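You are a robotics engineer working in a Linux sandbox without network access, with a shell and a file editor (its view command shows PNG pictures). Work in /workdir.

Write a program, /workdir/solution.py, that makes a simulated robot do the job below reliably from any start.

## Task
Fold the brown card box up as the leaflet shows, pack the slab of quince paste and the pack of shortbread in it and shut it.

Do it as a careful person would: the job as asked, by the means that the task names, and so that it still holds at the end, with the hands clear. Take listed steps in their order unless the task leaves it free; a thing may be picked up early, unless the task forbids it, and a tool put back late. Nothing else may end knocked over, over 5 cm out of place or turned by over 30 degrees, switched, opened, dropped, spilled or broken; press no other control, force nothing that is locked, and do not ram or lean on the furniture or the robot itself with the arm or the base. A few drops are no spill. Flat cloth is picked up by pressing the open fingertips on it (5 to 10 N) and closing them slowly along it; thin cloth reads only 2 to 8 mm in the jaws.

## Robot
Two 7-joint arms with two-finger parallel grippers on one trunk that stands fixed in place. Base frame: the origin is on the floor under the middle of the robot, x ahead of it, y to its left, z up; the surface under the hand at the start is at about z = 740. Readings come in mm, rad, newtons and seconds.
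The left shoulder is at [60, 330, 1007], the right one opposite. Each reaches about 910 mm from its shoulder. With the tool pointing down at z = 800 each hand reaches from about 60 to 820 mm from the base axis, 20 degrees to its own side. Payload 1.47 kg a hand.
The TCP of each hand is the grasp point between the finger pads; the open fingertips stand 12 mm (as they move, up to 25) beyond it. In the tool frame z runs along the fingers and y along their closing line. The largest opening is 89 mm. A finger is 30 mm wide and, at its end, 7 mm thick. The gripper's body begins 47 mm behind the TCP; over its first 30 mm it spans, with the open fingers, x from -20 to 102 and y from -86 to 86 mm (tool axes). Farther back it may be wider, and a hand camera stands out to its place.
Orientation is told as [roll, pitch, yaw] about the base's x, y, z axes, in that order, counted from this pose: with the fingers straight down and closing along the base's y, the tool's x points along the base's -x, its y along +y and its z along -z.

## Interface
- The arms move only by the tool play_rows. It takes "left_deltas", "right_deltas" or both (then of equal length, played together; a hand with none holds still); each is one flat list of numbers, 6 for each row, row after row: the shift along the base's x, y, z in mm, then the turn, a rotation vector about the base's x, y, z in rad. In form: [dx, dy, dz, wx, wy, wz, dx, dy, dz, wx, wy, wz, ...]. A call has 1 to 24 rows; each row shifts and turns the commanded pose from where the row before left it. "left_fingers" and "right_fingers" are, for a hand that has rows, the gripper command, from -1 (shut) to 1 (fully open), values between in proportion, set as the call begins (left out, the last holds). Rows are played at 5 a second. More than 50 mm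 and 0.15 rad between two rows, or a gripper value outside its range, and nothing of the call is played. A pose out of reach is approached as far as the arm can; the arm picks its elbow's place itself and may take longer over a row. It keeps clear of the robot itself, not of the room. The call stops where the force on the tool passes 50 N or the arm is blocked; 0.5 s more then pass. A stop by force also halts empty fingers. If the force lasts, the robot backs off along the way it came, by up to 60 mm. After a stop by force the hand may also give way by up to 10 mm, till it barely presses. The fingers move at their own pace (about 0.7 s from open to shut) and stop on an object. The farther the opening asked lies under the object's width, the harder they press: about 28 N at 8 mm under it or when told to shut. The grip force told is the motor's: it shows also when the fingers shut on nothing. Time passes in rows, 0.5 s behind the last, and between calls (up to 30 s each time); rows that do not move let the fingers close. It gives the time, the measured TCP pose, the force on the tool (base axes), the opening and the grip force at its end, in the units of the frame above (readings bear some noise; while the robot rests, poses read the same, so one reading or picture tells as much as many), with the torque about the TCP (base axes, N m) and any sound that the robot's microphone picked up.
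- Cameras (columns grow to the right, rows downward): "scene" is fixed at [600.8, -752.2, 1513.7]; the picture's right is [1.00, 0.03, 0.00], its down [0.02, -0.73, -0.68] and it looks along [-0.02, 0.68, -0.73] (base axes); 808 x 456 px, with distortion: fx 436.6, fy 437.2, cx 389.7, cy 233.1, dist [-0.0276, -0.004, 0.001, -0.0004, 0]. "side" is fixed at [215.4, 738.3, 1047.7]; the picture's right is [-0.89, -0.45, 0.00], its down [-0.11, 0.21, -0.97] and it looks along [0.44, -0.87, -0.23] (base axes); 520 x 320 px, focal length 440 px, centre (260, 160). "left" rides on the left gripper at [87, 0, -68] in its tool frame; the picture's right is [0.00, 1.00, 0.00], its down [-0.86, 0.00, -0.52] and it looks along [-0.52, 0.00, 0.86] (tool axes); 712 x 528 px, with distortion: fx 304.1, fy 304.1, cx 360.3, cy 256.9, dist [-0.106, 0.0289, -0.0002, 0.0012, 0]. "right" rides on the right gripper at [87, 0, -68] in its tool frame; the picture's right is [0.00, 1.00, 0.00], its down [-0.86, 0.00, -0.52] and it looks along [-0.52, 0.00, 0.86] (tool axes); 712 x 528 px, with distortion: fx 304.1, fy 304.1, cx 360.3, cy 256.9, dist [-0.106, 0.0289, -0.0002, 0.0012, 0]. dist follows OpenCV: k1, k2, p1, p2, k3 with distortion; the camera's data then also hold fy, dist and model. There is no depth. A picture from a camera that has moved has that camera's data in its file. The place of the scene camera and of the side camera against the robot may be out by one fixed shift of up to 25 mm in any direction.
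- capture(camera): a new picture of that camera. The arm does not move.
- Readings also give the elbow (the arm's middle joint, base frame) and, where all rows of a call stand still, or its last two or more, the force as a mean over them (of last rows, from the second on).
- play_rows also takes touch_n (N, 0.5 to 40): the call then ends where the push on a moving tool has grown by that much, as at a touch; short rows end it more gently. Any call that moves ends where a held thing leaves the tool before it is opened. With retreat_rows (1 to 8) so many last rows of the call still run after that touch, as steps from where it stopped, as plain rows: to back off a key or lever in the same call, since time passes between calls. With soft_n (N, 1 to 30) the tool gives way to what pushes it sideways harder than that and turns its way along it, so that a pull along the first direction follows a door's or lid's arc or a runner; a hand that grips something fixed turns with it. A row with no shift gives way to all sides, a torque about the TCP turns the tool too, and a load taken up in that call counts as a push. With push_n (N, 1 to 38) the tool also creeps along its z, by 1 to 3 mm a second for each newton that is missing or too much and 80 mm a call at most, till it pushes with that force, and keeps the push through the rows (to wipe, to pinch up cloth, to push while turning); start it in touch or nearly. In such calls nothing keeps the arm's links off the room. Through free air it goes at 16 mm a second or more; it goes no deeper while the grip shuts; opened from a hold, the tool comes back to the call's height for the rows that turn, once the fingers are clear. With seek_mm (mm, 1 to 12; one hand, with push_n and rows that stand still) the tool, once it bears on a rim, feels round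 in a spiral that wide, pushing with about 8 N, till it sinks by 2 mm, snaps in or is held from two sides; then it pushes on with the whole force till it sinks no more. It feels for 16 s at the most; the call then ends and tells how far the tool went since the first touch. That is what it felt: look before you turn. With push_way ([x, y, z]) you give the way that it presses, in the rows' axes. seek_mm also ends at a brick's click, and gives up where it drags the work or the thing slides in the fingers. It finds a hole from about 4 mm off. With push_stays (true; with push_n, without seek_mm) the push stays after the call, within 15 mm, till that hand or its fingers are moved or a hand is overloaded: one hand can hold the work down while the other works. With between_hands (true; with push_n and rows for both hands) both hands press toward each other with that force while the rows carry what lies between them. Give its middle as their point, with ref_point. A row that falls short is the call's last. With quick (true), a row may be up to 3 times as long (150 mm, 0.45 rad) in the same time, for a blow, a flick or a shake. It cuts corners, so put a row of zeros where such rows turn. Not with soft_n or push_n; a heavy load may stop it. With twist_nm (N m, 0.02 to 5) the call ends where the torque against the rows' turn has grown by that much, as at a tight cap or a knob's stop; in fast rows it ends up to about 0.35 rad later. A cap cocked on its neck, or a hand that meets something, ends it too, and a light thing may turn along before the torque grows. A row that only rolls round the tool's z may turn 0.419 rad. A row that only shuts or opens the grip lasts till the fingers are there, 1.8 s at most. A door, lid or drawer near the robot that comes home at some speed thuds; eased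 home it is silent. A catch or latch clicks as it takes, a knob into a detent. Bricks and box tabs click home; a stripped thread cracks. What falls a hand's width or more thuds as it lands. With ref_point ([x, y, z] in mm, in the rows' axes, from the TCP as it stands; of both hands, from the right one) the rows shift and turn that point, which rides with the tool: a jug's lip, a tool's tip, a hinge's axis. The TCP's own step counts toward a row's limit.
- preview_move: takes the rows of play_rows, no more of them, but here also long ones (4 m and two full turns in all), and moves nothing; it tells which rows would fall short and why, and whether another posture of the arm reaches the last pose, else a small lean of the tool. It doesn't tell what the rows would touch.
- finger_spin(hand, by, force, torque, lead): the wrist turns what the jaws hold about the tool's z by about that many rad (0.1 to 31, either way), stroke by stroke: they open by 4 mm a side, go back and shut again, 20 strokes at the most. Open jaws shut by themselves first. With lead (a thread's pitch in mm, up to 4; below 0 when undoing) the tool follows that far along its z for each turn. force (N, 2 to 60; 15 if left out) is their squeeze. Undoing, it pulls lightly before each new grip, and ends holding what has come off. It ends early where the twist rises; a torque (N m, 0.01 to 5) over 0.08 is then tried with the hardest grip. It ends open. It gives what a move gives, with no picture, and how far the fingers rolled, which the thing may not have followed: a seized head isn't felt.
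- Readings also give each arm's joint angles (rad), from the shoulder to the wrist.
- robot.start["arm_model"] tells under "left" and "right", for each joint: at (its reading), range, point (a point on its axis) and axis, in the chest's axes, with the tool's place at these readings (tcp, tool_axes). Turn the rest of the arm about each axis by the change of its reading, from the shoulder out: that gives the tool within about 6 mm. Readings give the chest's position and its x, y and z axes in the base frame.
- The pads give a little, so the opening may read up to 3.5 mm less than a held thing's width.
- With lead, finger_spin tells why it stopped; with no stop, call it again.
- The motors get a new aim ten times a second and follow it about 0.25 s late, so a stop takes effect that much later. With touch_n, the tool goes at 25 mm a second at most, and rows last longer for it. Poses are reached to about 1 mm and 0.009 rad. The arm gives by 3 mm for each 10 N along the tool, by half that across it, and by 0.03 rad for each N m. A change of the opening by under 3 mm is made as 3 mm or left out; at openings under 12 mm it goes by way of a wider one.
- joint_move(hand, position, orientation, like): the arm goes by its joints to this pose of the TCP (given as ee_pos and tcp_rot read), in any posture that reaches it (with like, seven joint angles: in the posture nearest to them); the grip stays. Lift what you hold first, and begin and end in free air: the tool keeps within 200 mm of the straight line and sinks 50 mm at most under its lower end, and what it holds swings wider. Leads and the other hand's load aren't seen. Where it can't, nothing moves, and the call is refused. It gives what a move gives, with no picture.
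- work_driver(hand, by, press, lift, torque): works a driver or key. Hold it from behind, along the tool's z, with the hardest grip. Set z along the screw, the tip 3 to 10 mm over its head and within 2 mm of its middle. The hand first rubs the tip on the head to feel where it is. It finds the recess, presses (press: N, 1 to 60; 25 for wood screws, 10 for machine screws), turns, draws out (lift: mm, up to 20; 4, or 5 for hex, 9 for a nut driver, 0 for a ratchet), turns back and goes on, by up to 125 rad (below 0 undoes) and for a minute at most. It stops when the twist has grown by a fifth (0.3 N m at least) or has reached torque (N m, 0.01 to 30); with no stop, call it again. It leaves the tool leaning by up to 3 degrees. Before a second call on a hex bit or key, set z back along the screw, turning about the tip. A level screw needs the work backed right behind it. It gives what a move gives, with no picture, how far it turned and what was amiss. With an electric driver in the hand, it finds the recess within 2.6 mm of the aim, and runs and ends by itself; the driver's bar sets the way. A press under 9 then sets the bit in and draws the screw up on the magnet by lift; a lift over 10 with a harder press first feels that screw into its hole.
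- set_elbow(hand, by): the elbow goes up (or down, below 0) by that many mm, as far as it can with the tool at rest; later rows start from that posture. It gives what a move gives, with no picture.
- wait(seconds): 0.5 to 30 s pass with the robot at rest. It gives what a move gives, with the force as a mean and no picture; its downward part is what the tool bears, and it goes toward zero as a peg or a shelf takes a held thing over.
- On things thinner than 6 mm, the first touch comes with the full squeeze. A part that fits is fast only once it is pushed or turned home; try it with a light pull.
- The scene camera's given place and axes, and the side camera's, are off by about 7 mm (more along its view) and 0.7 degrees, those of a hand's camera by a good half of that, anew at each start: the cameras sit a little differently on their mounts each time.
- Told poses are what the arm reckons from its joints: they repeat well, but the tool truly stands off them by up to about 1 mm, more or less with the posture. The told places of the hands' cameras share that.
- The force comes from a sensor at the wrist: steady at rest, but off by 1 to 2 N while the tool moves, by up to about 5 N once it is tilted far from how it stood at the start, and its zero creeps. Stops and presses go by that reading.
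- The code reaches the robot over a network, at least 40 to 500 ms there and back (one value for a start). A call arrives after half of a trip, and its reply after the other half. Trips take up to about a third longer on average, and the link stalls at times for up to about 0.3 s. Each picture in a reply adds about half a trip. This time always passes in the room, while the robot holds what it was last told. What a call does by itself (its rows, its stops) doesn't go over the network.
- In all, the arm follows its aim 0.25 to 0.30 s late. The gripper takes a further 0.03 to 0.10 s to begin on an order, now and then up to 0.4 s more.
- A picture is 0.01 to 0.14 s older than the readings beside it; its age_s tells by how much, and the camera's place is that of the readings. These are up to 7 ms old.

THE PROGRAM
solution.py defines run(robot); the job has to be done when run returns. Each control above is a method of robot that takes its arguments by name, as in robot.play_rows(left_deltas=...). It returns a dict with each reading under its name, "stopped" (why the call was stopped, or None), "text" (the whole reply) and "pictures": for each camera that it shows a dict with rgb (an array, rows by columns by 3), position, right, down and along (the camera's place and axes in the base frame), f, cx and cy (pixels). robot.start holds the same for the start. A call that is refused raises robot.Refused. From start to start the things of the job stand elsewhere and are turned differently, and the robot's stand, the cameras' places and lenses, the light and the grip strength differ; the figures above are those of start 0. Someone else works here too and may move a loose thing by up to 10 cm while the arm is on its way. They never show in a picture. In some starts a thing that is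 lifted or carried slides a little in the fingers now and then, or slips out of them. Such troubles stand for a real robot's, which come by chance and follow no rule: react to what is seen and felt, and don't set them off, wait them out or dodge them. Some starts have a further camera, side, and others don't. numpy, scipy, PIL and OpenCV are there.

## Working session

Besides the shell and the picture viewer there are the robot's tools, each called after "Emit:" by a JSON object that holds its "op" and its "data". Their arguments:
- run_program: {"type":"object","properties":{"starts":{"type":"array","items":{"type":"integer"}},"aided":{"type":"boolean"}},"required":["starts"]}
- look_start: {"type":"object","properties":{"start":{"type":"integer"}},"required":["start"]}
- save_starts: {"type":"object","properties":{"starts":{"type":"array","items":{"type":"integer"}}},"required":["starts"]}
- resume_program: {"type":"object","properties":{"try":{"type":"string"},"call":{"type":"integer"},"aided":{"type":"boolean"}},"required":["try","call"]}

Start 0 reads:
time: 0.0
left_ee_pos: [573.6, 178.5, 976.8]
left_tcp_rot: [0.0, 0.002, 0.0]
left_ft_force: [0.0, 0.0, 0.0]
left_moment: [0.0, 0.0, 0.0]
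left_width: 88.8
left_finger_force: 0.1
left_joint angles: [0.012, 0.223, 0.305, 1.745, -0.072, 1.183, -2.805]
left_elbow: [173.0, 313.0, 1282.0]
right_ee_pos: [558.3, -259.6, 1001.5]
right_tcp_rot: [0.0, 0.0, 0.0]
right_ft_force: [0.0, 0.0, 0.0]
right_moment: [0.0, 0.0, 0.0]
right_width: 88.8
right_finger_force: 0.0
right_joint angles: [-1.121, 0.571, 1.557, 1.799, -0.585, 1.37, -2.578]
right_elbow: [176.9, -449.8, 1253.0]
chest position: [-0.1, -0.1, 1006.9]
chest axes: [[1.0, 0.0004, 0.0], [-0.0004, 1.0, 0.0], [0.0, 0.0, 1.0]]
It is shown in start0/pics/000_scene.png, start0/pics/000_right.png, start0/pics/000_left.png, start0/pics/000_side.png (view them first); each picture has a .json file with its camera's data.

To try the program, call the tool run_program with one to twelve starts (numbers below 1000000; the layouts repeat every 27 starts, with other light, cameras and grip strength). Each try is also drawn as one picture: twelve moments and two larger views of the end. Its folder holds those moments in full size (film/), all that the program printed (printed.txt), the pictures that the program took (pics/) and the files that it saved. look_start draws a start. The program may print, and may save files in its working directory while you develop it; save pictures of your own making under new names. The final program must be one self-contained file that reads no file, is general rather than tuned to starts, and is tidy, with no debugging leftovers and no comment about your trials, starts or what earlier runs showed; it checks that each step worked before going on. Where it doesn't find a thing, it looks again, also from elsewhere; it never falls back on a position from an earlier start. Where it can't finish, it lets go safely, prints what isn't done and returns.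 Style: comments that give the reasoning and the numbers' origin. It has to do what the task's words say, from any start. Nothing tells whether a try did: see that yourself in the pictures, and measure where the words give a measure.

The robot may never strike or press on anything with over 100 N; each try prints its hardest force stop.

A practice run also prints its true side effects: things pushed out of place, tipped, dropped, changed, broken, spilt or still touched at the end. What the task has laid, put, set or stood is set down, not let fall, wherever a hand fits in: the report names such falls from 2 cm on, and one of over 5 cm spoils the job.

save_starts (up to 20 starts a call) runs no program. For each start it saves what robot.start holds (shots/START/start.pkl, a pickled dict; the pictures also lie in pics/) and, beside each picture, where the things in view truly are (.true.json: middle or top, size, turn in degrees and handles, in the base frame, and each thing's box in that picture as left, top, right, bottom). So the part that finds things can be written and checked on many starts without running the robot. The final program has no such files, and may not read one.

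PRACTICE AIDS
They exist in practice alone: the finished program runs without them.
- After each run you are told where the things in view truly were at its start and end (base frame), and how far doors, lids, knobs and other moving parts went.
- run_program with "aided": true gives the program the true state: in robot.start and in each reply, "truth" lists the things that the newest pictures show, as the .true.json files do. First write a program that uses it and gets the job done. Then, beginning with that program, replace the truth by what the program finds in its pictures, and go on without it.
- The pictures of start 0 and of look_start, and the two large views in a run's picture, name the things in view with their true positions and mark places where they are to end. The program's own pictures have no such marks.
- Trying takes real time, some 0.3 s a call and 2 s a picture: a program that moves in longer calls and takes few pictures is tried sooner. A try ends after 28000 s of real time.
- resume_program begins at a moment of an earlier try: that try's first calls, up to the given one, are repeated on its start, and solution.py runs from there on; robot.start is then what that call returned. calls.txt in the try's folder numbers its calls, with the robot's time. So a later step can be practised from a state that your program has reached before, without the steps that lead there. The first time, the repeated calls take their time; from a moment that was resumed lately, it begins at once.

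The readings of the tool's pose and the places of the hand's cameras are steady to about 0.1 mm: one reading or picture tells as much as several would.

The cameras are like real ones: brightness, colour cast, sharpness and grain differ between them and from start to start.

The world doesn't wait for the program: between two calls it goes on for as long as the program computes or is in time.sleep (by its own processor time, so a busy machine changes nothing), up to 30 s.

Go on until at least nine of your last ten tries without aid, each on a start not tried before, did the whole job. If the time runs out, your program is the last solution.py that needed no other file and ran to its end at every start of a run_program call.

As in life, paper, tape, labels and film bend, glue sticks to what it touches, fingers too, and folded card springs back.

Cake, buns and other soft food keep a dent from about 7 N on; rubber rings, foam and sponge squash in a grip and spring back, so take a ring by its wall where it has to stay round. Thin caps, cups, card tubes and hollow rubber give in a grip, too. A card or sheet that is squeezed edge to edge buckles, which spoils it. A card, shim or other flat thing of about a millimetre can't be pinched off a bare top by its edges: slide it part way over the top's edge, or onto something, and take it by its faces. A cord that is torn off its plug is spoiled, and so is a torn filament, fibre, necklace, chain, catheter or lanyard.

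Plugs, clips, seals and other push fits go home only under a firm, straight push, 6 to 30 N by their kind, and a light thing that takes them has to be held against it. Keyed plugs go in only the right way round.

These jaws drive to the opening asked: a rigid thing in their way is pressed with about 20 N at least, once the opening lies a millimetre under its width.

```bash
cd /workdir; ls -laR . | head -50; cat start0/pics/*.json; nproc; python3 -c "import cv2,scipy,numpy;print(cv2.__version__,scipy.__version__,numpy.__version__)"
```

```text
.:
total 16
drwxr-xr-x  4 agent agent 4096 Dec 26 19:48 .
drwxr-xr-x 22 root  root  4096 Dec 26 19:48 ..
drwxr-xr-x  2 agent agent 4096 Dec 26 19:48 pics
drwxr-xr-x  3 agent agent 4096 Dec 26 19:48 start0

./pics:
total 8
drwxr-xr-x 2 agent agent 4096 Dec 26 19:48 .
drwxr-xr-x 4 agent agent 4096 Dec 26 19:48 ..

./start0:
total 12
drwxr-xr-x 3 agent agent 4096 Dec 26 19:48 .
drwxr-xr-x 4 agent agent 4096 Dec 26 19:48 ..
drwxr-xr-x 2 agent agent 4096 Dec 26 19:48 pics

./start0/pics:
total 1620
drwxr-xr-x 2 agent agent   4096 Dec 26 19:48 .
drwxr-xr-x 3 agent agent   4096 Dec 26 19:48 ..
-rw-r--r-- 1 agent agent    272 Jan  1  1970 000_left.json
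-rw-r--r-- 1 agent agent 483486 Jan  1  1970 000_left.png
-rw-r--r-- 1 agent agent    271 Jan  1  1970 000_right.json
-rw-r--r-- 1 agent agent 432488 Jan  1  1970 000_right.png
-rw-r--r-- 1 agent agent    274 Jan  1  1970 000_scene.json
-rw-r--r-- 1 agent agent 456660 Jan  1  1970 000_scene.png
-rw-r--r-- 1 agent agent    197 Jan  1  1970 000_side.json
-rw-r--r-- 1 agent agent 253686 Jan  1  1970 000_side.png
{"position": [487.1, 178.6, 1044.1], "right": [-0.0002, 1.0, 0.0005], "down": [0.8562, -0.0001, 0.5167], "along": [0.5167, 0.0006, -0.8562], "f": 304.1, "cx": 360.3, "cy": 256.9, "fy": 304.1, "dist": [-0.106, 0.0289, -0.0002, 0.0012, 0], "model": "radial", "age_s": 0.033}{"position": [471.4, -259.8, 1069.2], "right": [0.001, 1.0, 0.0008], "down": [0.8557, -0.0012, 0.5175], "along": [0.5175, 0.0001, -0.8557], "f": 304.1, "cx": 360.3, "cy": 256.9, "fy": 304.1, "dist": [-0.106, 0.0289, -0.0002, 0.0012, 0], "model": "radial", "age_s": 0.039}{"position": [600.8, -752.2, 1513.7], "right": [0.9997, 0.0251, 0.0], "down": [0.0183, -0.7294, -0.6839], "along": [-0.0172, 0.6836, -0.7296], "f": 436.6, "cx": 389.7, "cy": 233.1, "fy": 437.2, "dist": [-0.0276, -0.004, 0.001, -0.0004, 0], "model": "radial", "age_s": 0.066}{"position": [215.4, 738.3, 1047.7], "right": [-0.8914, -0.4532, 0.0], "down": [-0.1051, 0.2067, -0.9728], "along": [0.4409, -0.8671, -0.2318], "f": 439.6, "cx": 260.0, "cy": 160.0, "age_s": 0.113}2
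4.12.0 1.16.1 2.3.5
```

View /workdir/start0/pics/000_scene.png

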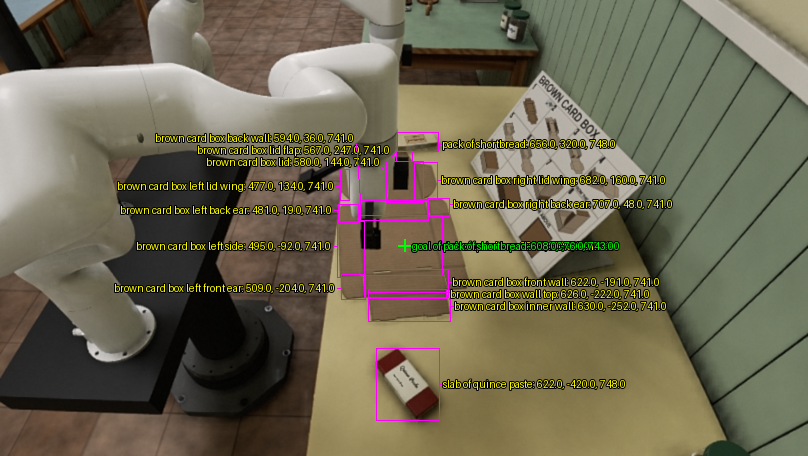

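View /workdir/start0/pics/000_right.png

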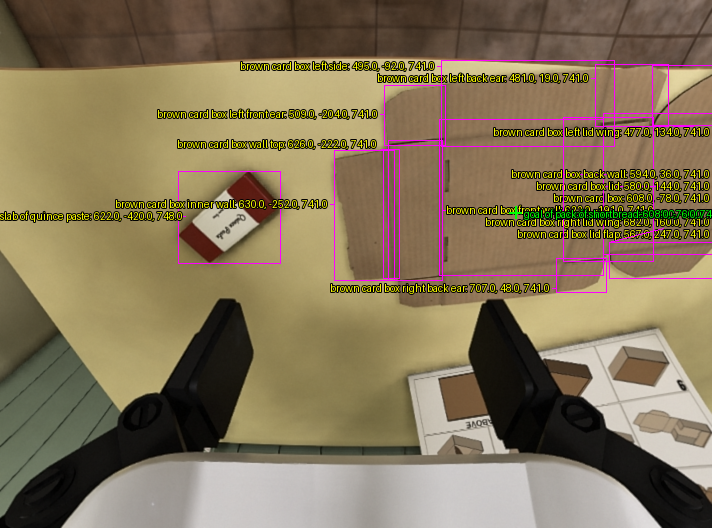

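View /workdir/start0/pics/000_left.png

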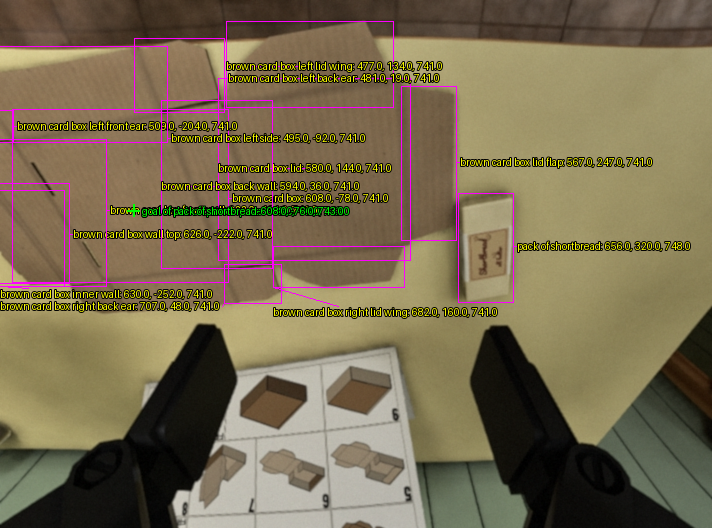

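View /workdir/start0/pics/000_side.png

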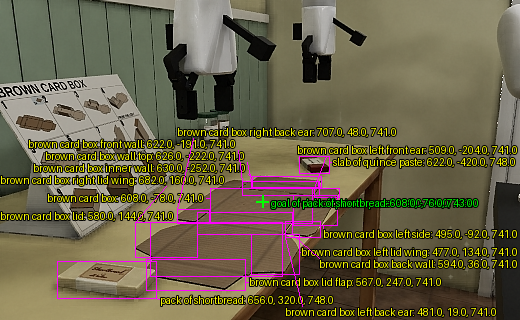

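Emit:
{"op": "save_starts", "data": {"starts": [0,1,2,3,4,5,6,7,8,9,10,11,12,13,14,15,16,17,18,19]}}

```text
shots/0: start.pkl, pics/000_scene.true.json, pics/000_right.true.json, pics/000_left.true.json, pics/000_side.true.json
shots/1: start.pkl, pics/000_scene.true.json, pics/000_right.true.json, pics/000_left.true.json, pics/000_side.true.json
shots/2: start.pkl, pics/000_scene.true.json, pics/000_right.true.json, pics/000_left.true.json, pics/000_side.true.json
shots/3: start.pkl, pics/000_scene.true.json, pics/000_right.true.json, pics/000_left.true.json, pics/000_side.true.json
shots/4: start.pkl, pics/000_scene.true.json, pics/000_right.true.json, pics/000_left.true.json, pics/000_side.true.json
shots/5: start.pkl, pics/000_scene.true.json, pics/000_right.true.json, pics/000_left.true.json, pics/000_side.true.json
shots/6: start.pkl, pics/000_scene.true.json, pics/000_right.true.json, pics/000_left.true.json, pics/000_side.true.json
shots/7: start.pkl, pics/000_scene.true.json, pics/000_right.true.json, pics/000_left.true.json, pics/000_side.true.json
shots/8: start.pkl, pics/000_scene.true.json, pics/000_right.true.json, pics/000_left.true.json, pics/000_side.true.json
shots/9: start.pkl, pics/000_scene.true.json, pics/000_right.true.json, pics/000_left.true.json, pics/000_side.true.json
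shots/10: start.pkl, pics/000_scene.true.json, pics/000_right.true.json, pics/000_left.true.json, pics/000_side.true.json
shots/11: start.pkl, pics/000_scene.true.json, pics/000_right.true.json, pics/000_left.true.json, pics/000_side.true.json
shots/12: start.pkl, pics/000_scene.true.json, pics/000_right.true.json, pics/000_left.true.json, pics/000_side.true.json
shots/13: start.pkl, pics/000_scene.true.json, pics/000_right.true.json, pics/000_left.true.json, pics/000_side.true.json
shots/14: start.pkl, pics/000_scene.true.json, pics/000_right.true.json, pics/000_left.true.json, pics/000_side.true.json
shots/15: start.pkl, pics/000_scene.true.json, pics/000_right.true.json, pics/000_left.true.json, pics/000_side.true.json
shots/16: start.pkl, pics/000_scene.true.json, pics/000_right.true.json, pics/000_left.true.json, pics/000_side.true.json
shots/17: start.pkl, pics/000_scene.true.json, pics/000_right.true.json, pics/000_left.true.json, pics/000_side.true.json
shots/18: start.pkl, pics/000_scene.true.json, pics/000_right.true.json, pics/000_left.true.json, pics/000_side.true.json
shots/19: start.pkl, pics/000_scene.true.json, pics/000_right.true.json, pics/000_left.true.json, pics/000_side.true.json
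```

Emit:
{"op": "save_starts", "data": {"starts": [20,21,22,23,24,25,26]}}

```text
shots/20: start.pkl, pics/000_scene.true.json, pics/000_right.true.json, pics/000_left.true.json, pics/000_side.true.json
shots/21: start.pkl, pics/000_scene.true.json, pics/000_right.true.json, pics/000_left.true.json, pics/000_side.true.json
shots/22: start.pkl, pics/000_scene.true.json, pics/000_right.true.json, pics/000_left.true.json, pics/000_side.true.json
shots/23: start.pkl, pics/000_scene.true.json, pics/000_right.true.json, pics/000_left.true.json, pics/000_side.true.json
shots/24: start.pkl, pics/000_scene.true.json, pics/000_right.true.json, pics/000_left.true.json, pics/000_side.true.json
shots/25: start.pkl, pics/000_scene.true.json, pics/000_right.true.json, pics/000_left.true.json, pics/000_side.true.json
shots/26: start.pkl, pics/000_scene.true.json, pics/000_right.true.json, pics/000_left.true.json, pics/000_side.true.json
```

```bash
cd /workdir; ls shots/0 shots/0/pics; cat shots/0/pics/000_scene.true.json; echo; python3 -c "
import pickle
d=pickle.load(open('shots/0/start.pkl','rb'))
for k,v in d.items():
    if k=='pictures':
        for c,p in v.items(): print(c,{a:(b if a!='rgb' else b.shape) for a,b in p.items()})
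    else: print(k,repr(v))
"
```

```text
shots/0:
pics
start.pkl

shots/0/pics:
000_left.json
000_left.png
000_left.true.json
000_right.json
000_right.png
000_right.true.json
000_scene.json
000_scene.png
000_scene.true.json
000_side.json
000_side.png
000_side.true.json
{"time_s": 0.0, "things": [{"name": "brown card box", "centre": [608.0, -78.0, 741.0], "size": [173.0, 173.0, 3.0], "yaw": 7.0, "tilt": 0, "foot_top_z": [740.0, 743.0], "box": [359, 215, 442, 275]}, {"name": "slab of quince paste", "centre": [622.0, -420.0, 748.0], "size": [125.0, 52.0, 17.0], "yaw": -53.0, "tilt": 0, "foot_top_z": [740.0, 757.0], "box": [376, 348, 439, 420]}, {"name": "brown card box inside", "top": [608.0, -76.0, 743.0], "size": [146.0, 136.0], "yaw": 7.0}, {"name": "pack of shortbread", "centre": [656.0, 320.0, 748.0], "size": [125.0, 52.0, 17.0], "yaw": -168.0, "tilt": 0, "foot_top_z": [740.0, 757.0], "box": [397, 132, 438, 151]}, {"name": "brown card box lid", "centre": [580.0, 144.0, 741.0], "moves": "turns", "axis": [0.99, 0.13, 0.0], "pivot": [590.0, 63.0, 741.0], "now": 0.0, "shut_open": [90.0, 0.0], "box": [386, 161, 423, 202]}, {"name": "brown card box lid flap", "centre": [567.0, 247.0, 741.0], "handles": [[565.0, 263.0, 741.0]], "moves": "turns", "axis": [0.99, 0.13, 0.0], "pivot": [570.0, 224.0, 741.0], "now": 0.0, "shut_open": [90.0, 0.0], "box": [396, 151, 412, 161]}, {"name": "brown card box left lid wing", "centre": [477.0, 134.0, 741.0], "handles": [[458.0, 145.0, 741.0]], "moves": "turns", "axis": [-0.13, 0.99, 0.0], "pivot": [499.0, 133.0, 741.0], "now": 0.0, "shut_open": [90.0, 0.0], "box": [340, 169, 349, 200]}, {"name": "brown card box right lid wing", "centre": [682.0, 160.0, 741.0], "handles": [[698.0, 175.0, 741.0]], "moves": "turns", "axis": [0.13, -0.99, 0.0],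 "pivot": [661.0, 154.0, 741.0], "now": 0.0, "shut_open": [90.0, 0.0], "box": [414, 162, 437, 199]}, {"name": "brown card box inner wall", "centre": [630.0, -252.0, 741.0], "handles": [[632.0, -271.0, 741.0]], "moves": "turns", "axis": [-0.99, -0.13, 0.0], "pivot": [627.0, -225.0, 741.0], "now": -0.0, "shut_open": [90.0, 0.0], "box": [368, 292, 450, 321]}, {"name": "brown card box left front ear", "centre": [509.0, -204.0, 741.0], "handles": [[523.0, -225.0, 741.0]], "moves": "turns", "axis": [-0.99, -0.13, 0.0], "pivot": [505.0, -175.0, 741.0], "now": -0.0, "shut_open": [90.0, 0.0], "box": [341, 274, 365, 299]}, {"name": "brown card box wall top", "centre": [626.0, -222.0, 741.0], "moves": "turns", "axis": [-0.99, -0.13, 0.0], "pivot": [626.0, -218.0, 741.0], "now": -0.0, "shut_open": [90.0, 0.0], "box": [368, 289, 446, 298]}, {"name": "brown card box front wall", "centre": [622.0, -191.0, 741.0], "moves": "turns", "axis": [-0.99, -0.13, 0.0], "pivot": [619.0, -164.0, 741.0], "now": -0.0, "shut_open": [90.0, 0.0], "box": [364, 269, 448, 297]}, {"name": "brown card box back wall", "centre": [594.0, 36.0, 741.0], "moves": "turns", "axis": [0.99, 0.13, 0.0], "pivot": [597.0, 8.0, 741.0], "now": -0.0, "shut_open": [90.0, 0.0], "box": [360, 200, 428, 220]}, {"name": "brown card box left back ear", "centre": [481.0, 19.0, 741.0], "handles": [[489.0, 43.0, 741.0]], "moves": "turns", "axis": [0.99, 0.13, 0.0], "pivot": [484.0, -10.0, 741.0], "now": 0.0, "shut_open": [90.0, 0.0], "box": [338, 204, 358, 222]}, {"name": "brown card box right back ear", "centre": [707.0, 48.0, 741.0], "handles": [[700.0, 70.0, 741.0]], "moves": "turns", "axis": [0.99, 0.13, 0.0], "pivot": [711.0, 19.0, 741.0], "now": 0.0, "shut_open": [90.0, 0.0], "box": [427, 198, 449, 216]}, {"name": "brown card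 box left side", "centre": [495.0, -92.0, 741.0], "moves": "turns", "axis": [-0.13, 0.99, 0.0], "pivot": [522.0, -89.0, 741.0], "now": -0.0, "shut_open": [90.0, 0.0], "box": [337, 221, 364, 277]}]}
stopped None
text 'time: 0.0\nleft_ee_pos: [573.6, 178.5, 976.8]\nleft_tcp_rot: [0.0, 0.002, 0.0]\nleft_ft_force: [0.0, 0.0, 0.0]\nleft_moment: [0.0, 0.0, 0.0]\nleft_width: 88.8\nleft_finger_force: 0.1\nleft_joint angles: [0.012, 0.223, 0.305, 1.745, -0.072, 1.183, -2.805]\nleft_elbow: [173.0, 313.0, 1282.0]\nright_ee_pos: [558.3, -259.6, 1001.5]\nright_tcp_rot: [0.0, 0.0, 0.0]\nright_ft_force: [0.0, 0.0, 0.0]\nright_moment: [0.0, 0.0, 0.0]\nright_width: 88.8\nright_finger_force: 0.0\nright_joint angles: [-1.121, 0.571, 1.557, 1.799, -0.585, 1.37, -2.578]\nright_elbow: [176.9, -449.8, 1253.0]\nchest position: [-0.1, -0.1, 1006.9]\nchest axes: [[1.0, 0.0004, 0.0], [-0.0004, 1.0, 0.0], [0.0, 0.0, 1.0]]'
time 0.0
left_ee_pos [573.6, 178.5, 976.8]
left_tcp_rot [0.0, 0.002, 0.0]
left_ft_force [0.0, 0.0, 0.0]
left_moment [0.0, 0.0, 0.0]
left_width 88.8
left_finger_force 0.1
left_joint angles [0.012, 0.223, 0.305, 1.745, -0.072, 1.183, -2.805]
left_elbow [173.0, 313.0, 1282.0]
right_ee_pos [558.3, -259.6, 1001.5]
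right_tcp_rot [0.0, 0.0, 0.0]
right_ft_force [0.0, 0.0, 0.0]
right_moment [0.0, 0.0, 0.0]
right_width 88.8
right_finger_force 0.0
right_joint angles [-1.121, 0.571, 1.557, 1.799, -0.585, 1.37, -2.578]
right_elbow [176.9, -449.8, 1253.0]
chest position [-0.1, -0.1, 1006.9]
chest axes [[1.0, 0.0004, 0.0], [-0.0004, 1.0, 0.0], [0.0, 0.0, 1.0]]
scene {'position': array([ 600.8, -752.2, 1513.7]), 'right': array([0.9997, 0.0251, 0.    ]), 'down': array([ 0.0183, -0.7294, -0.6839]), 'along': array([-0.0172,  0.6836, -0.7296]), 'f': 436.6, 'cx': 389.7, 'cy': 233.1, 'fy': 437.2, 'dist': array([-0.0276, -0.004 ,  0.001 , -0.0004,  0.    ]), 'model': 'radial', 'age_s': 0.066, 'rgb': (456, 808, 3)}
right {'position': array([ 471.4, -259.8, 1069.2]), 'right': array([1.e-03, 1.e+00, 8.e-04]), 'down': array([ 0.8557, -0.0012,  0.5175]), 'along': array([ 5.175e-01,  1.000e-04, -8.557e-01]), 'f': 304.1, 'cx': 360.3, 'cy': 256.9, 'fy': 304.1, 'dist': array([-0.106 ,  0.0289, -0.0002,  0.0012,  0.    ]), 'model': 'radial', 'age_s': 0.039, 'rgb': (528, 712, 3)}
left {'position': array([ 487.1,  178.6, 1044.1]), 'right': array([-2.e-04,  1.e+00,  5.e-04]), 'down': array([ 8.562e-01, -1.000e-04,  5.167e-01]), 'along': array([ 5.167e-01,  6.000e-04, -8.562e-01]), 'f': 304.1, 'cx': 360.3, 'cy': 256.9, 'fy': 304.1, 'dist': array([-0.106 ,  0.0289, -0.0002,  0.0012,  0.    ]), 'model': 'radial', 'age_s': 0.033, 'rgb': (528, 712, 3)}
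side {'position': array([ 215.4,  738.3, 1047.7]), 'right': array([-0.8914, -0.4532,  0.    ]), 'down': array([-0.1051,  0.2067, -0.9728]), 'along': array([ 0.4409, -0.8671, -0.2318]), 'f': 439.6, 'cx': 260.0, 'cy': 160.0, 'age_s': 0.113, 'rgb': (320, 520, 3)}
arm_model {'left': {'at': [0.01274, 0.2234, 0.30456, 1.74603, -0.07138, 1.18386, -2.80422], 'range': [[-3.05433, 3.05433], [-2.02458, 2.05949], [-3.05433, 3.05433], [-0.05236, 3.15905], [-3.05433, 3.05433], [-1.65806, 3.10669], [-3.05433, 3.05433]], 'point': [[60.0, 330.0, 0.0], [60.0, 330.0, 0.0], [124.9, 329.2, 285.7], [173.5, 312.8, 274.6], [502.2, 203.4, 216.7], [502.2, 203.4, 216.7], [573.8, 178.3, 119.6]], 'axis': [[0.0, 0.0, -1.0], [0.0127, 0.9999, 0.0], [-0.2215, 0.0028, -0.9751], [0.3046, 0.9502, -0.0665], [-0.8736, 0.3064, 0.3781], [0.3309, 0.9437, -0.0004], [0.001, 0.0001, 1.0]], 'slides': [False, False, False, False, False, False, False], 'tcp': [573.6, 178.3, -30.2], 'tool_axes': [[-1.0, -0.0001, 0.001], [-0.0001, 1.0, -0.0001], [-0.001, -0.0001, -1.0]]}, 'right': {'at': [-1.12102, 0.57142, 1.55631, 1.79961, -0.58399, 1.37061, -2.57785], 'range': [[-3.05433, 3.05433], [-2.02458, 2.05949], [-3.05433, 3.05433], [-0.05236, 3.15905], [-3.05433, 3.05433], [-1.65806, 3.10669], [-3.05433, 3.05433]], 'point': [[60.0, -330.0, 0.0], [60.0, -330.0, 0.0], [128.9, -472.7, 246.5], [176.4, -450.4, 246.0], [494.0, -300.6, 241.4], [494.0, -300.6, 241.4], [558.3, -260.0, 144.4]], 'axis': [[0.0, 0.0, 1.0], [0.9006, 0.4347, 0.0], [0.2351, -0.487, 0.8412], [-0.3525, 0.7638, 0.5407], [0.8288, 0.5231, -0.1985], [-0.5337, 0.8457, 0.0003], [0.0001, 0.0005, -1.0]], 'slides': [False, False, False, False, False, False, False], 'tcp': [558.3, -259.9, -5.3], 'tool_axes': [[-1.0, 0.0008, -0.0001], [0.0008, 1.0, 0.0005], [0.0001, 0.0005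, -1.0]]}}
```

```bash
cd /workdir; cat > summ.py <<'E'
import json,glob,pickle,numpy as np
for s in range(27):
    T={}
    for f in glob.glob(f'shots/{s}/pics/*.true.json'):
        for t in json.load(open(f))['things']: T[t['name']]=t
    d=pickle.load(open(f'shots/{s}/start.pkl','rb'))
    b=T['brown card box']
    print(s,'box',b['centre'],b['size'],b['yaw'],T['brown card box inside']['size'],'| Q',T.get('slab of quince paste',{}).get('centre'),T.get('slab of quince paste',{}).get('size'),T.get('slab of quince paste',{}).get('yaw'),'| S',T.get('pack of shortbread',{}).get('centre'),T.get('pack of shortbread',{}).get('size'),T.get('pack of shortbread',{}).get('yaw'), list(d['pictures']), [n for n in T if not n.startswith('brown') and n not in('slab of quince paste','pack of shortbread')])
    print('     ',d['left_ee_pos'],d['right_ee_pos'],d['chest position'],d['pictures']['scene']['position'],d['pictures']['left']['rgb'].shape, d['pictures']['left']['f'])
E
python3 summ.py
python3 -c "
from PIL import Image
ims=[Image.open(f'shots/{s}/pics/000_scene.png') for s in range(27)]
print(set(i.size for i in ims))
for k in range(3):
    W=Image.new('RGB',(3*660,3*380))
    for j in range(9):
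        W.paste(ims[k*9+j].resize((660,380)),(660*(j%3),380*(j//3)))
    W.save(f'pics/scenes{k}.png')
"
```

```text
0 box [608.0, -78.0, 741.0] [173.0, 173.0, 3.0] 7.0 [146.0, 136.0] | Q [622.0, -420.0, 748.0] [125.0, 52.0, 17.0] -53.0 | S [656.0, 320.0, 748.0] [125.0, 52.0, 17.0] -168.0 ['scene', 'right', 'left', 'side'] []
      [573.6, 178.5, 976.8] [558.3, -259.6, 1001.5] [-0.1, -0.1, 1006.9] [ 600.8 -752.2 1513.7] (528, 712, 3) 304.1
1 box [572.0, -37.0, 741.0] [173.0, 173.0, 3.0] -7.0 [146.0, 136.0] | Q [650.0, -476.0, 748.0] [125.0, 52.0, 17.0] 33.0 | S [545.0, 409.0, 748.0] [125.0, 52.0, 17.0] -76.0 ['scene', 'right', 'left', 'side'] []
      [573.3, 255.8, 983.0] [592.0, -261.6, 973.9] [-0.1, 0.0, 1006.8] [ 468.1 -873.8 1391.6] (528, 712, 3) 304.1
2 box [645.0, 9.0, 741.0] [173.0, 173.0, 3.0] 34.0 [146.0, 136.0] | Q [696.0, -336.0, 748.0] [125.0, 52.0, 17.0] -7.0 | S [682.0, 365.0, 748.0] [125.0, 52.0, 17.0] 0.0 ['scene', 'right', 'left', 'side'] []
      [348.2, 607.9, 1066.3] [443.8, -675.4, 1022.6] [-0.1, -0.0, 1007.0] [ 336.5  775.3 1649. ] (528, 712, 3) 304.1
3 box [613.0, -29.0, 741.0] [173.0, 173.0, 3.0] -7.0 [146.0, 136.0] | Q [636.0, -435.0, 748.0] [125.0, 52.0, 17.0] 22.0 | S [639.0, 388.0, 748.0] [125.0, 52.0, 17.0] 81.0 ['scene', 'right', 'left', 'side'] []
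      [440.7, 141.0, 985.8] [434.1, -161.0, 1041.3] [-0.0, 0.0, 1006.9] [ 466.3 -760.2 1514.3] (528, 712, 3) 304.1
4 box [572.0, -260.0, 741.0] [173.0, 173.0, 3.0] 3.0 [146.0, 136.0] | Q [491.0, -586.0, 748.0] [125.0, 52.0, 17.0] 100.0 | S [462.0, 196.0, 748.0] [125.0, 52.0, 17.0] -32.0 ['scene', 'right', 'left', 'side'] []
      [462.7, 14.8, 1027.4] [414.3, -488.8, 1053.7] [-0.0, 0.1, 1007.2] [ 834.6  277.4 1620.7] (528, 712, 3) 304.1
5 box [562.0, -204.0, 741.0] [173.0, 173.0, 3.0] 7.0 [146.0, 136.0] | Q [723.0, -504.0, 748.0] [125.0, 52.0, 17.0] -29.0 | S [627.0, 379.0, 748.0] [125.0, 52.0, 17.0] -13.0 ['scene', 'right', 'left', 'side'] []
      [389.0, 46.7, 1067.9] [289.1, -658.8, 1081.2] [-0.0, -0.0, 1006.9] [1004.4  448.8 1652.3] (528, 712, 3) 304.1
6 box [647.0, -84.0, 741.0] [173.0, 173.0, 3.0] 39.0 [146.0, 136.0] | Q [766.0, -441.0, 748.0] [125.0, 52.0, 17.0] 172.0 | S [647.0, 301.0, 748.0] [125.0, 52.0, 17.0] 156.0 ['scene', 'right', 'left', 'side'] []
      [474.6, 637.2, 1019.8] [320.5, -634.2, 1082.5] [0.0, 0.2, 1007.0] [ 335.1 -916.1 1518. ] (528, 712, 3) 304.1
7 box [602.0, -91.0, 741.0] [173.0, 173.0, 3.0] -15.0 [146.0, 136.0] | Q [611.0, -453.0, 748.0] [125.0, 52.0, 17.0] -56.0 | S [721.0, 307.0, 748.0] [125.0, 52.0, 17.0] -8.0 ['scene', 'right', 'left', 'side'] []
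      [455.2, 82.9, 983.3] [315.2, -638.7, 1035.4] [-0.2, 0.1, 1007.1] [-118.8 1209.9 1740.5] (528, 712, 3) 304.1
8 box [653.0, -19.0, 741.0] [173.0, 173.0, 3.0] 10.0 [146.0, 136.0] | Q [645.0, -413.0, 748.0] [125.0, 52.0, 17.0] 92.0 | S [622.0, 402.0, 748.0] [125.0, 52.0, 17.0] 103.0 ['scene', 'right', 'left', 'side'] []
      [435.8, 156.2, 1044.3] [436.3, -155.2, 1064.1] [-0.0, -0.0, 1006.8] [ 529.2 -641.1 1609. ] (528, 712, 3) 304.1
9 box [517.0, -196.0, 741.0] [173.0, 173.0, 3.0] 12.0 [146.0, 136.0] | Q [549.0, -515.0, 748.0] [125.0, 52.0, 17.0] 104.0 | S [706.0, 264.0, 748.0] [125.0, 52.0, 17.0] -105.0 ['scene', 'right', 'left', 'side'] []
      [460.3, 44.3, 974.5] [460.1, -444.5, 994.2] [0.1, 0.0, 1007.2] [ 807.3  540.  1486.6] (528, 712, 3) 304.1
10 box [570.0, -191.0, 741.0] [173.0, 173.0, 3.0] 17.0 [146.0, 136.0] | Q [723.0, -553.0, 748.0] [125.0, 52.0, 17.0] 89.0 | S [679.0, 249.0, 748.0] [125.0, 52.0, 17.0] -151.0 ['scene', 'right', 'left', 'side'] []
      [457.6, 65.2, 1024.7] [413.8, -337.9, 1077.8] [-0.0, 0.1, 1006.9] [ 206.8 -885.1 1367.6] (528, 712, 3) 304.1
11 box [603.0, -88.0, 741.0] [173.0, 173.0, 3.0] -16.0 [146.0, 136.0] | Q [638.0, -375.0, 748.0] [125.0, 52.0, 17.0] 156.0 | S [638.0, 410.0, 748.0] [125.0, 52.0, 17.0] -109.0 ['scene', 'right', 'left', 'side'] []
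      [447.1, 119.7, 1015.6] [332.6, -623.5, 1059.5] [0.1, 0.0, 1006.9] [ 304.5 -776.8 1632. ] (528, 712, 3) 304.1
12 box [643.0, 41.0, 741.0] [173.0, 173.0, 3.0] 1.0 [146.0, 136.0] | Q [827.0, -310.0, 748.0] [125.0, 52.0, 17.0] 92.0 | S [592.0, 476.0, 748.0] [125.0, 52.0, 17.0] -51.0 ['scene', 'right', 'left', 'side'] []
      [460.5, 268.8, 973.8] [377.1, -574.9, 1065.6] [-0.2, 0.1, 1006.9] [ 159.  -654.8 1603.4] (528, 712, 3) 304.1
13 box [605.0, 46.0, 741.0] [173.0, 173.0, 3.0] -11.0 [146.0, 136.0] | Q [695.0, -311.0, 748.0] [125.0, 52.0, 17.0] 97.0 | S [687.0, 448.0, 748.0] [125.0, 52.0, 17.0] 176.0 ['scene', 'right', 'left', 'side'] []
      [426.2, 180.2, 1004.3] [375.4, -576.6, 1070.3] [-0.0, 0.0, 1007.0] [ 374.  -686.6 1677.1] (528, 712, 3) 304.1
14 box [652.0, 77.0, 741.0] [173.0, 173.0, 3.0] 159.0 [146.0, 136.0] | Q [681.0, -362.0, 748.0] [125.0, 52.0, 17.0] 16.0 | S [558.0, 351.0, 748.0] [125.0, 52.0, 17.0] 162.0 ['scene', 'right', 'left', 'side'] []
      [563.4, 240.9, 974.2] [379.6, -98.1, 1062.8] [-0.1, 0.0, 1007.0] [ 350.5 -701.6 1881.3] (528, 712, 3) 304.1
15 box [602.0, -15.0, 741.0] [173.0, 173.0, 3.0] 165.0 [146.0, 136.0] | Q [614.0, -429.0, 748.0] [125.0, 52.0, 17.0] -144.0 | S [652.0, 403.0, 748.0] [125.0, 52.0, 17.0] 131.0 ['scene', 'right', 'left', 'side'] []
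      [590.6, 224.7, 989.3] [346.3, -610.3, 1061.8] [-0.0, -0.1, 1006.9] [ 109.4 1346.4 1897.9] (528, 712, 3) 304.1
16 box [576.0, -244.0, 741.0] [173.0, 173.0, 3.0] -15.0 [146.0, 136.0] | Q [689.0, -569.0, 748.0] [125.0, 52.0, 17.0] -19.0 | S [608.0, 281.0, 748.0] [125.0, 52.0, 17.0] -95.0 ['scene', 'right', 'left', 'side'] []
      [457.8, 67.3, 1004.6] [256.4, -679.1, 1026.5] [-0.2, 0.2, 1007.2] [ 210.4  928.4 1670.5] (528, 712, 3) 304.1
17 box [559.0, -123.0, 741.0] [173.0, 173.0, 3.0] 1.0 [146.0, 136.0] | Q [694.0, -493.0, 748.0] [125.0, 52.0, 17.0] 51.0 | S [600.0, 328.0, 748.0] [125.0, 52.0, 17.0] 31.0 ['scene', 'right', 'left', 'side'] []
      [453.2, 94.0, 994.2] [410.2, -215.6, 1045.7] [-0.0, -0.1, 1007.0] [ 270.5 -743.6 1532.5] (528, 712, 3) 304.1
18 box [611.0, -92.0, 741.0] [173.0, 173.0, 3.0] 138.0 [146.0, 136.0] | Q [564.0, -538.0, 748.0] [125.0, 52.0, 17.0] -29.0 | S [567.0, 227.0, 748.0] [125.0, 52.0, 17.0] 66.0 ['scene', 'right', 'left', 'side'] []
      [588.0, 181.4, 978.3] [294.3, -655.0, 1074.9] [-0.1, -0.2, 1006.9] [ 237.3 -687.6 1699.3] (528, 712, 3) 304.1
19 box [622.0, 55.0, 741.0] [173.0, 173.0, 3.0] 160.0 [146.0, 136.0] | Q [574.0, -424.0, 748.0] [125.0, 52.0, 17.0] -53.0 | S [540.0, 364.0, 748.0] [125.0, 52.0, 17.0] 94.0 ['scene', 'right', 'left', 'side'] []
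      [367.9, 133.4, 1081.2] [445.0, -125.7, 1058.4] [0.1, 0.1, 1007.2] [ 405.8  602.  1604.5] (528, 712, 3) 304.1
20 box [538.0, -179.0, 741.0] [173.0, 173.0, 3.0] 9.0 [146.0, 136.0] | Q [678.0, -569.0, 748.0] [125.0, 52.0, 17.0] -81.0 | S [694.0, 221.0, 748.0] [125.0, 52.0, 17.0] -158.0 ['scene', 'right', 'left', 'side'] []
      [540.0, 9.7, 1033.2] [439.9, -418.0, 1081.5] [0.0, -0.1, 1007.0] [  337.4 -1117.5  1737.5] (528, 712, 3) 304.1
21 box [631.0, -96.0, 741.0] [173.0, 173.0, 3.0] 8.0 [146.0, 136.0] | Q [486.0, -430.0, 748.0] [125.0, 52.0, 17.0] 0.0 | S [687.0, 302.0, 748.0] [125.0, 52.0, 17.0] 91.0 ['scene', 'right', 'left', 'side'] []
      [443.5, 134.2, 1047.7] [385.8, -255.6, 1082.3] [-0.2, 0.1, 1006.9] [ 260.8  651.7 1461.5] (528, 712, 3) 304.1
22 box [653.0, -36.0, 741.0] [173.0, 173.0, 3.0] -5.0 [146.0, 136.0] | Q [614.0, -387.0, 748.0] [125.0, 52.0, 17.0] -27.0 | S [648.0, 440.0, 748.0] [125.0, 52.0, 17.0] 117.0 ['scene', 'right', 'left', 'side'] []
      [426.2, 178.4, 1025.9] [415.6, -204.4, 1071.1] [-0.0, -0.1, 1007.2] [ 416.6 -989.2 1721.1] (528, 712, 3) 304.1
23 box [508.0, 46.0, 741.0] [173.0, 173.0, 3.0] -165.0 [146.0, 136.0] | Q [621.0, -382.0, 748.0] [125.0, 52.0, 17.0] 33.0 | S [504.0, 468.0, 748.0] [125.0, 52.0, 17.0] -66.0 ['scene', 'right', 'left', 'side'] []
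      [438.2, 260.5, 1034.8] [432.8, -164.3, 1059.3] [0.1, 0.0, 1007.0] [ 237.8 -658.9 1507.6] (528, 712, 3) 304.1
24 box [486.0, -178.0, 741.0] [173.0, 173.0, 3.0] 11.0 [146.0, 136.0] | Q [710.0, -439.0, 748.0] [125.0, 52.0, 17.0] -77.0 | S [546.0, 297.0, 748.0] [125.0, 52.0, 17.0] -105.0 ['scene', 'right', 'left', 'side'] []
      [457.2, 67.4, 993.8] [430.3, -345.5, 1039.9] [-0.1, 0.1, 1006.9] [ -28.5  413.2 1946. ] (528, 712, 3) 304.1
25 box [583.0, -139.0, 741.0] [173.0, 173.0, 3.0] 2.0 [146.0, 136.0] | Q [609.0, -445.0, 748.0] [125.0, 52.0, 17.0] -158.0 | S [808.0, 243.0, 748.0] [125.0, 52.0, 17.0] -112.0 ['scene', 'right', 'left', 'side'] []
      [497.3, 603.5, 979.2] [472.3, -319.8, 1044.9] [-0.0, 0.1, 1007.0] [ 375.8  748.6 1585.2] (528, 712, 3) 304.1
26 box [636.0, -243.0, 741.0] [173.0, 173.0, 3.0] 16.0 [146.0, 136.0] | Q [772.0, -604.0, 748.0] [125.0, 52.0, 17.0] 26.0 | S [644.0, 198.0, 748.0] [125.0, 52.0, 17.0] -50.0 ['scene', 'right', 'left', 'side'] []
      [462.3, -12.6, 1053.7] [250.2, -682.9, 1041.1] [0.0, 0.1, 1007.2] [ 446.7  934.5 1649.1] (528, 712, 3) 304.1
{(808, 456)}
```

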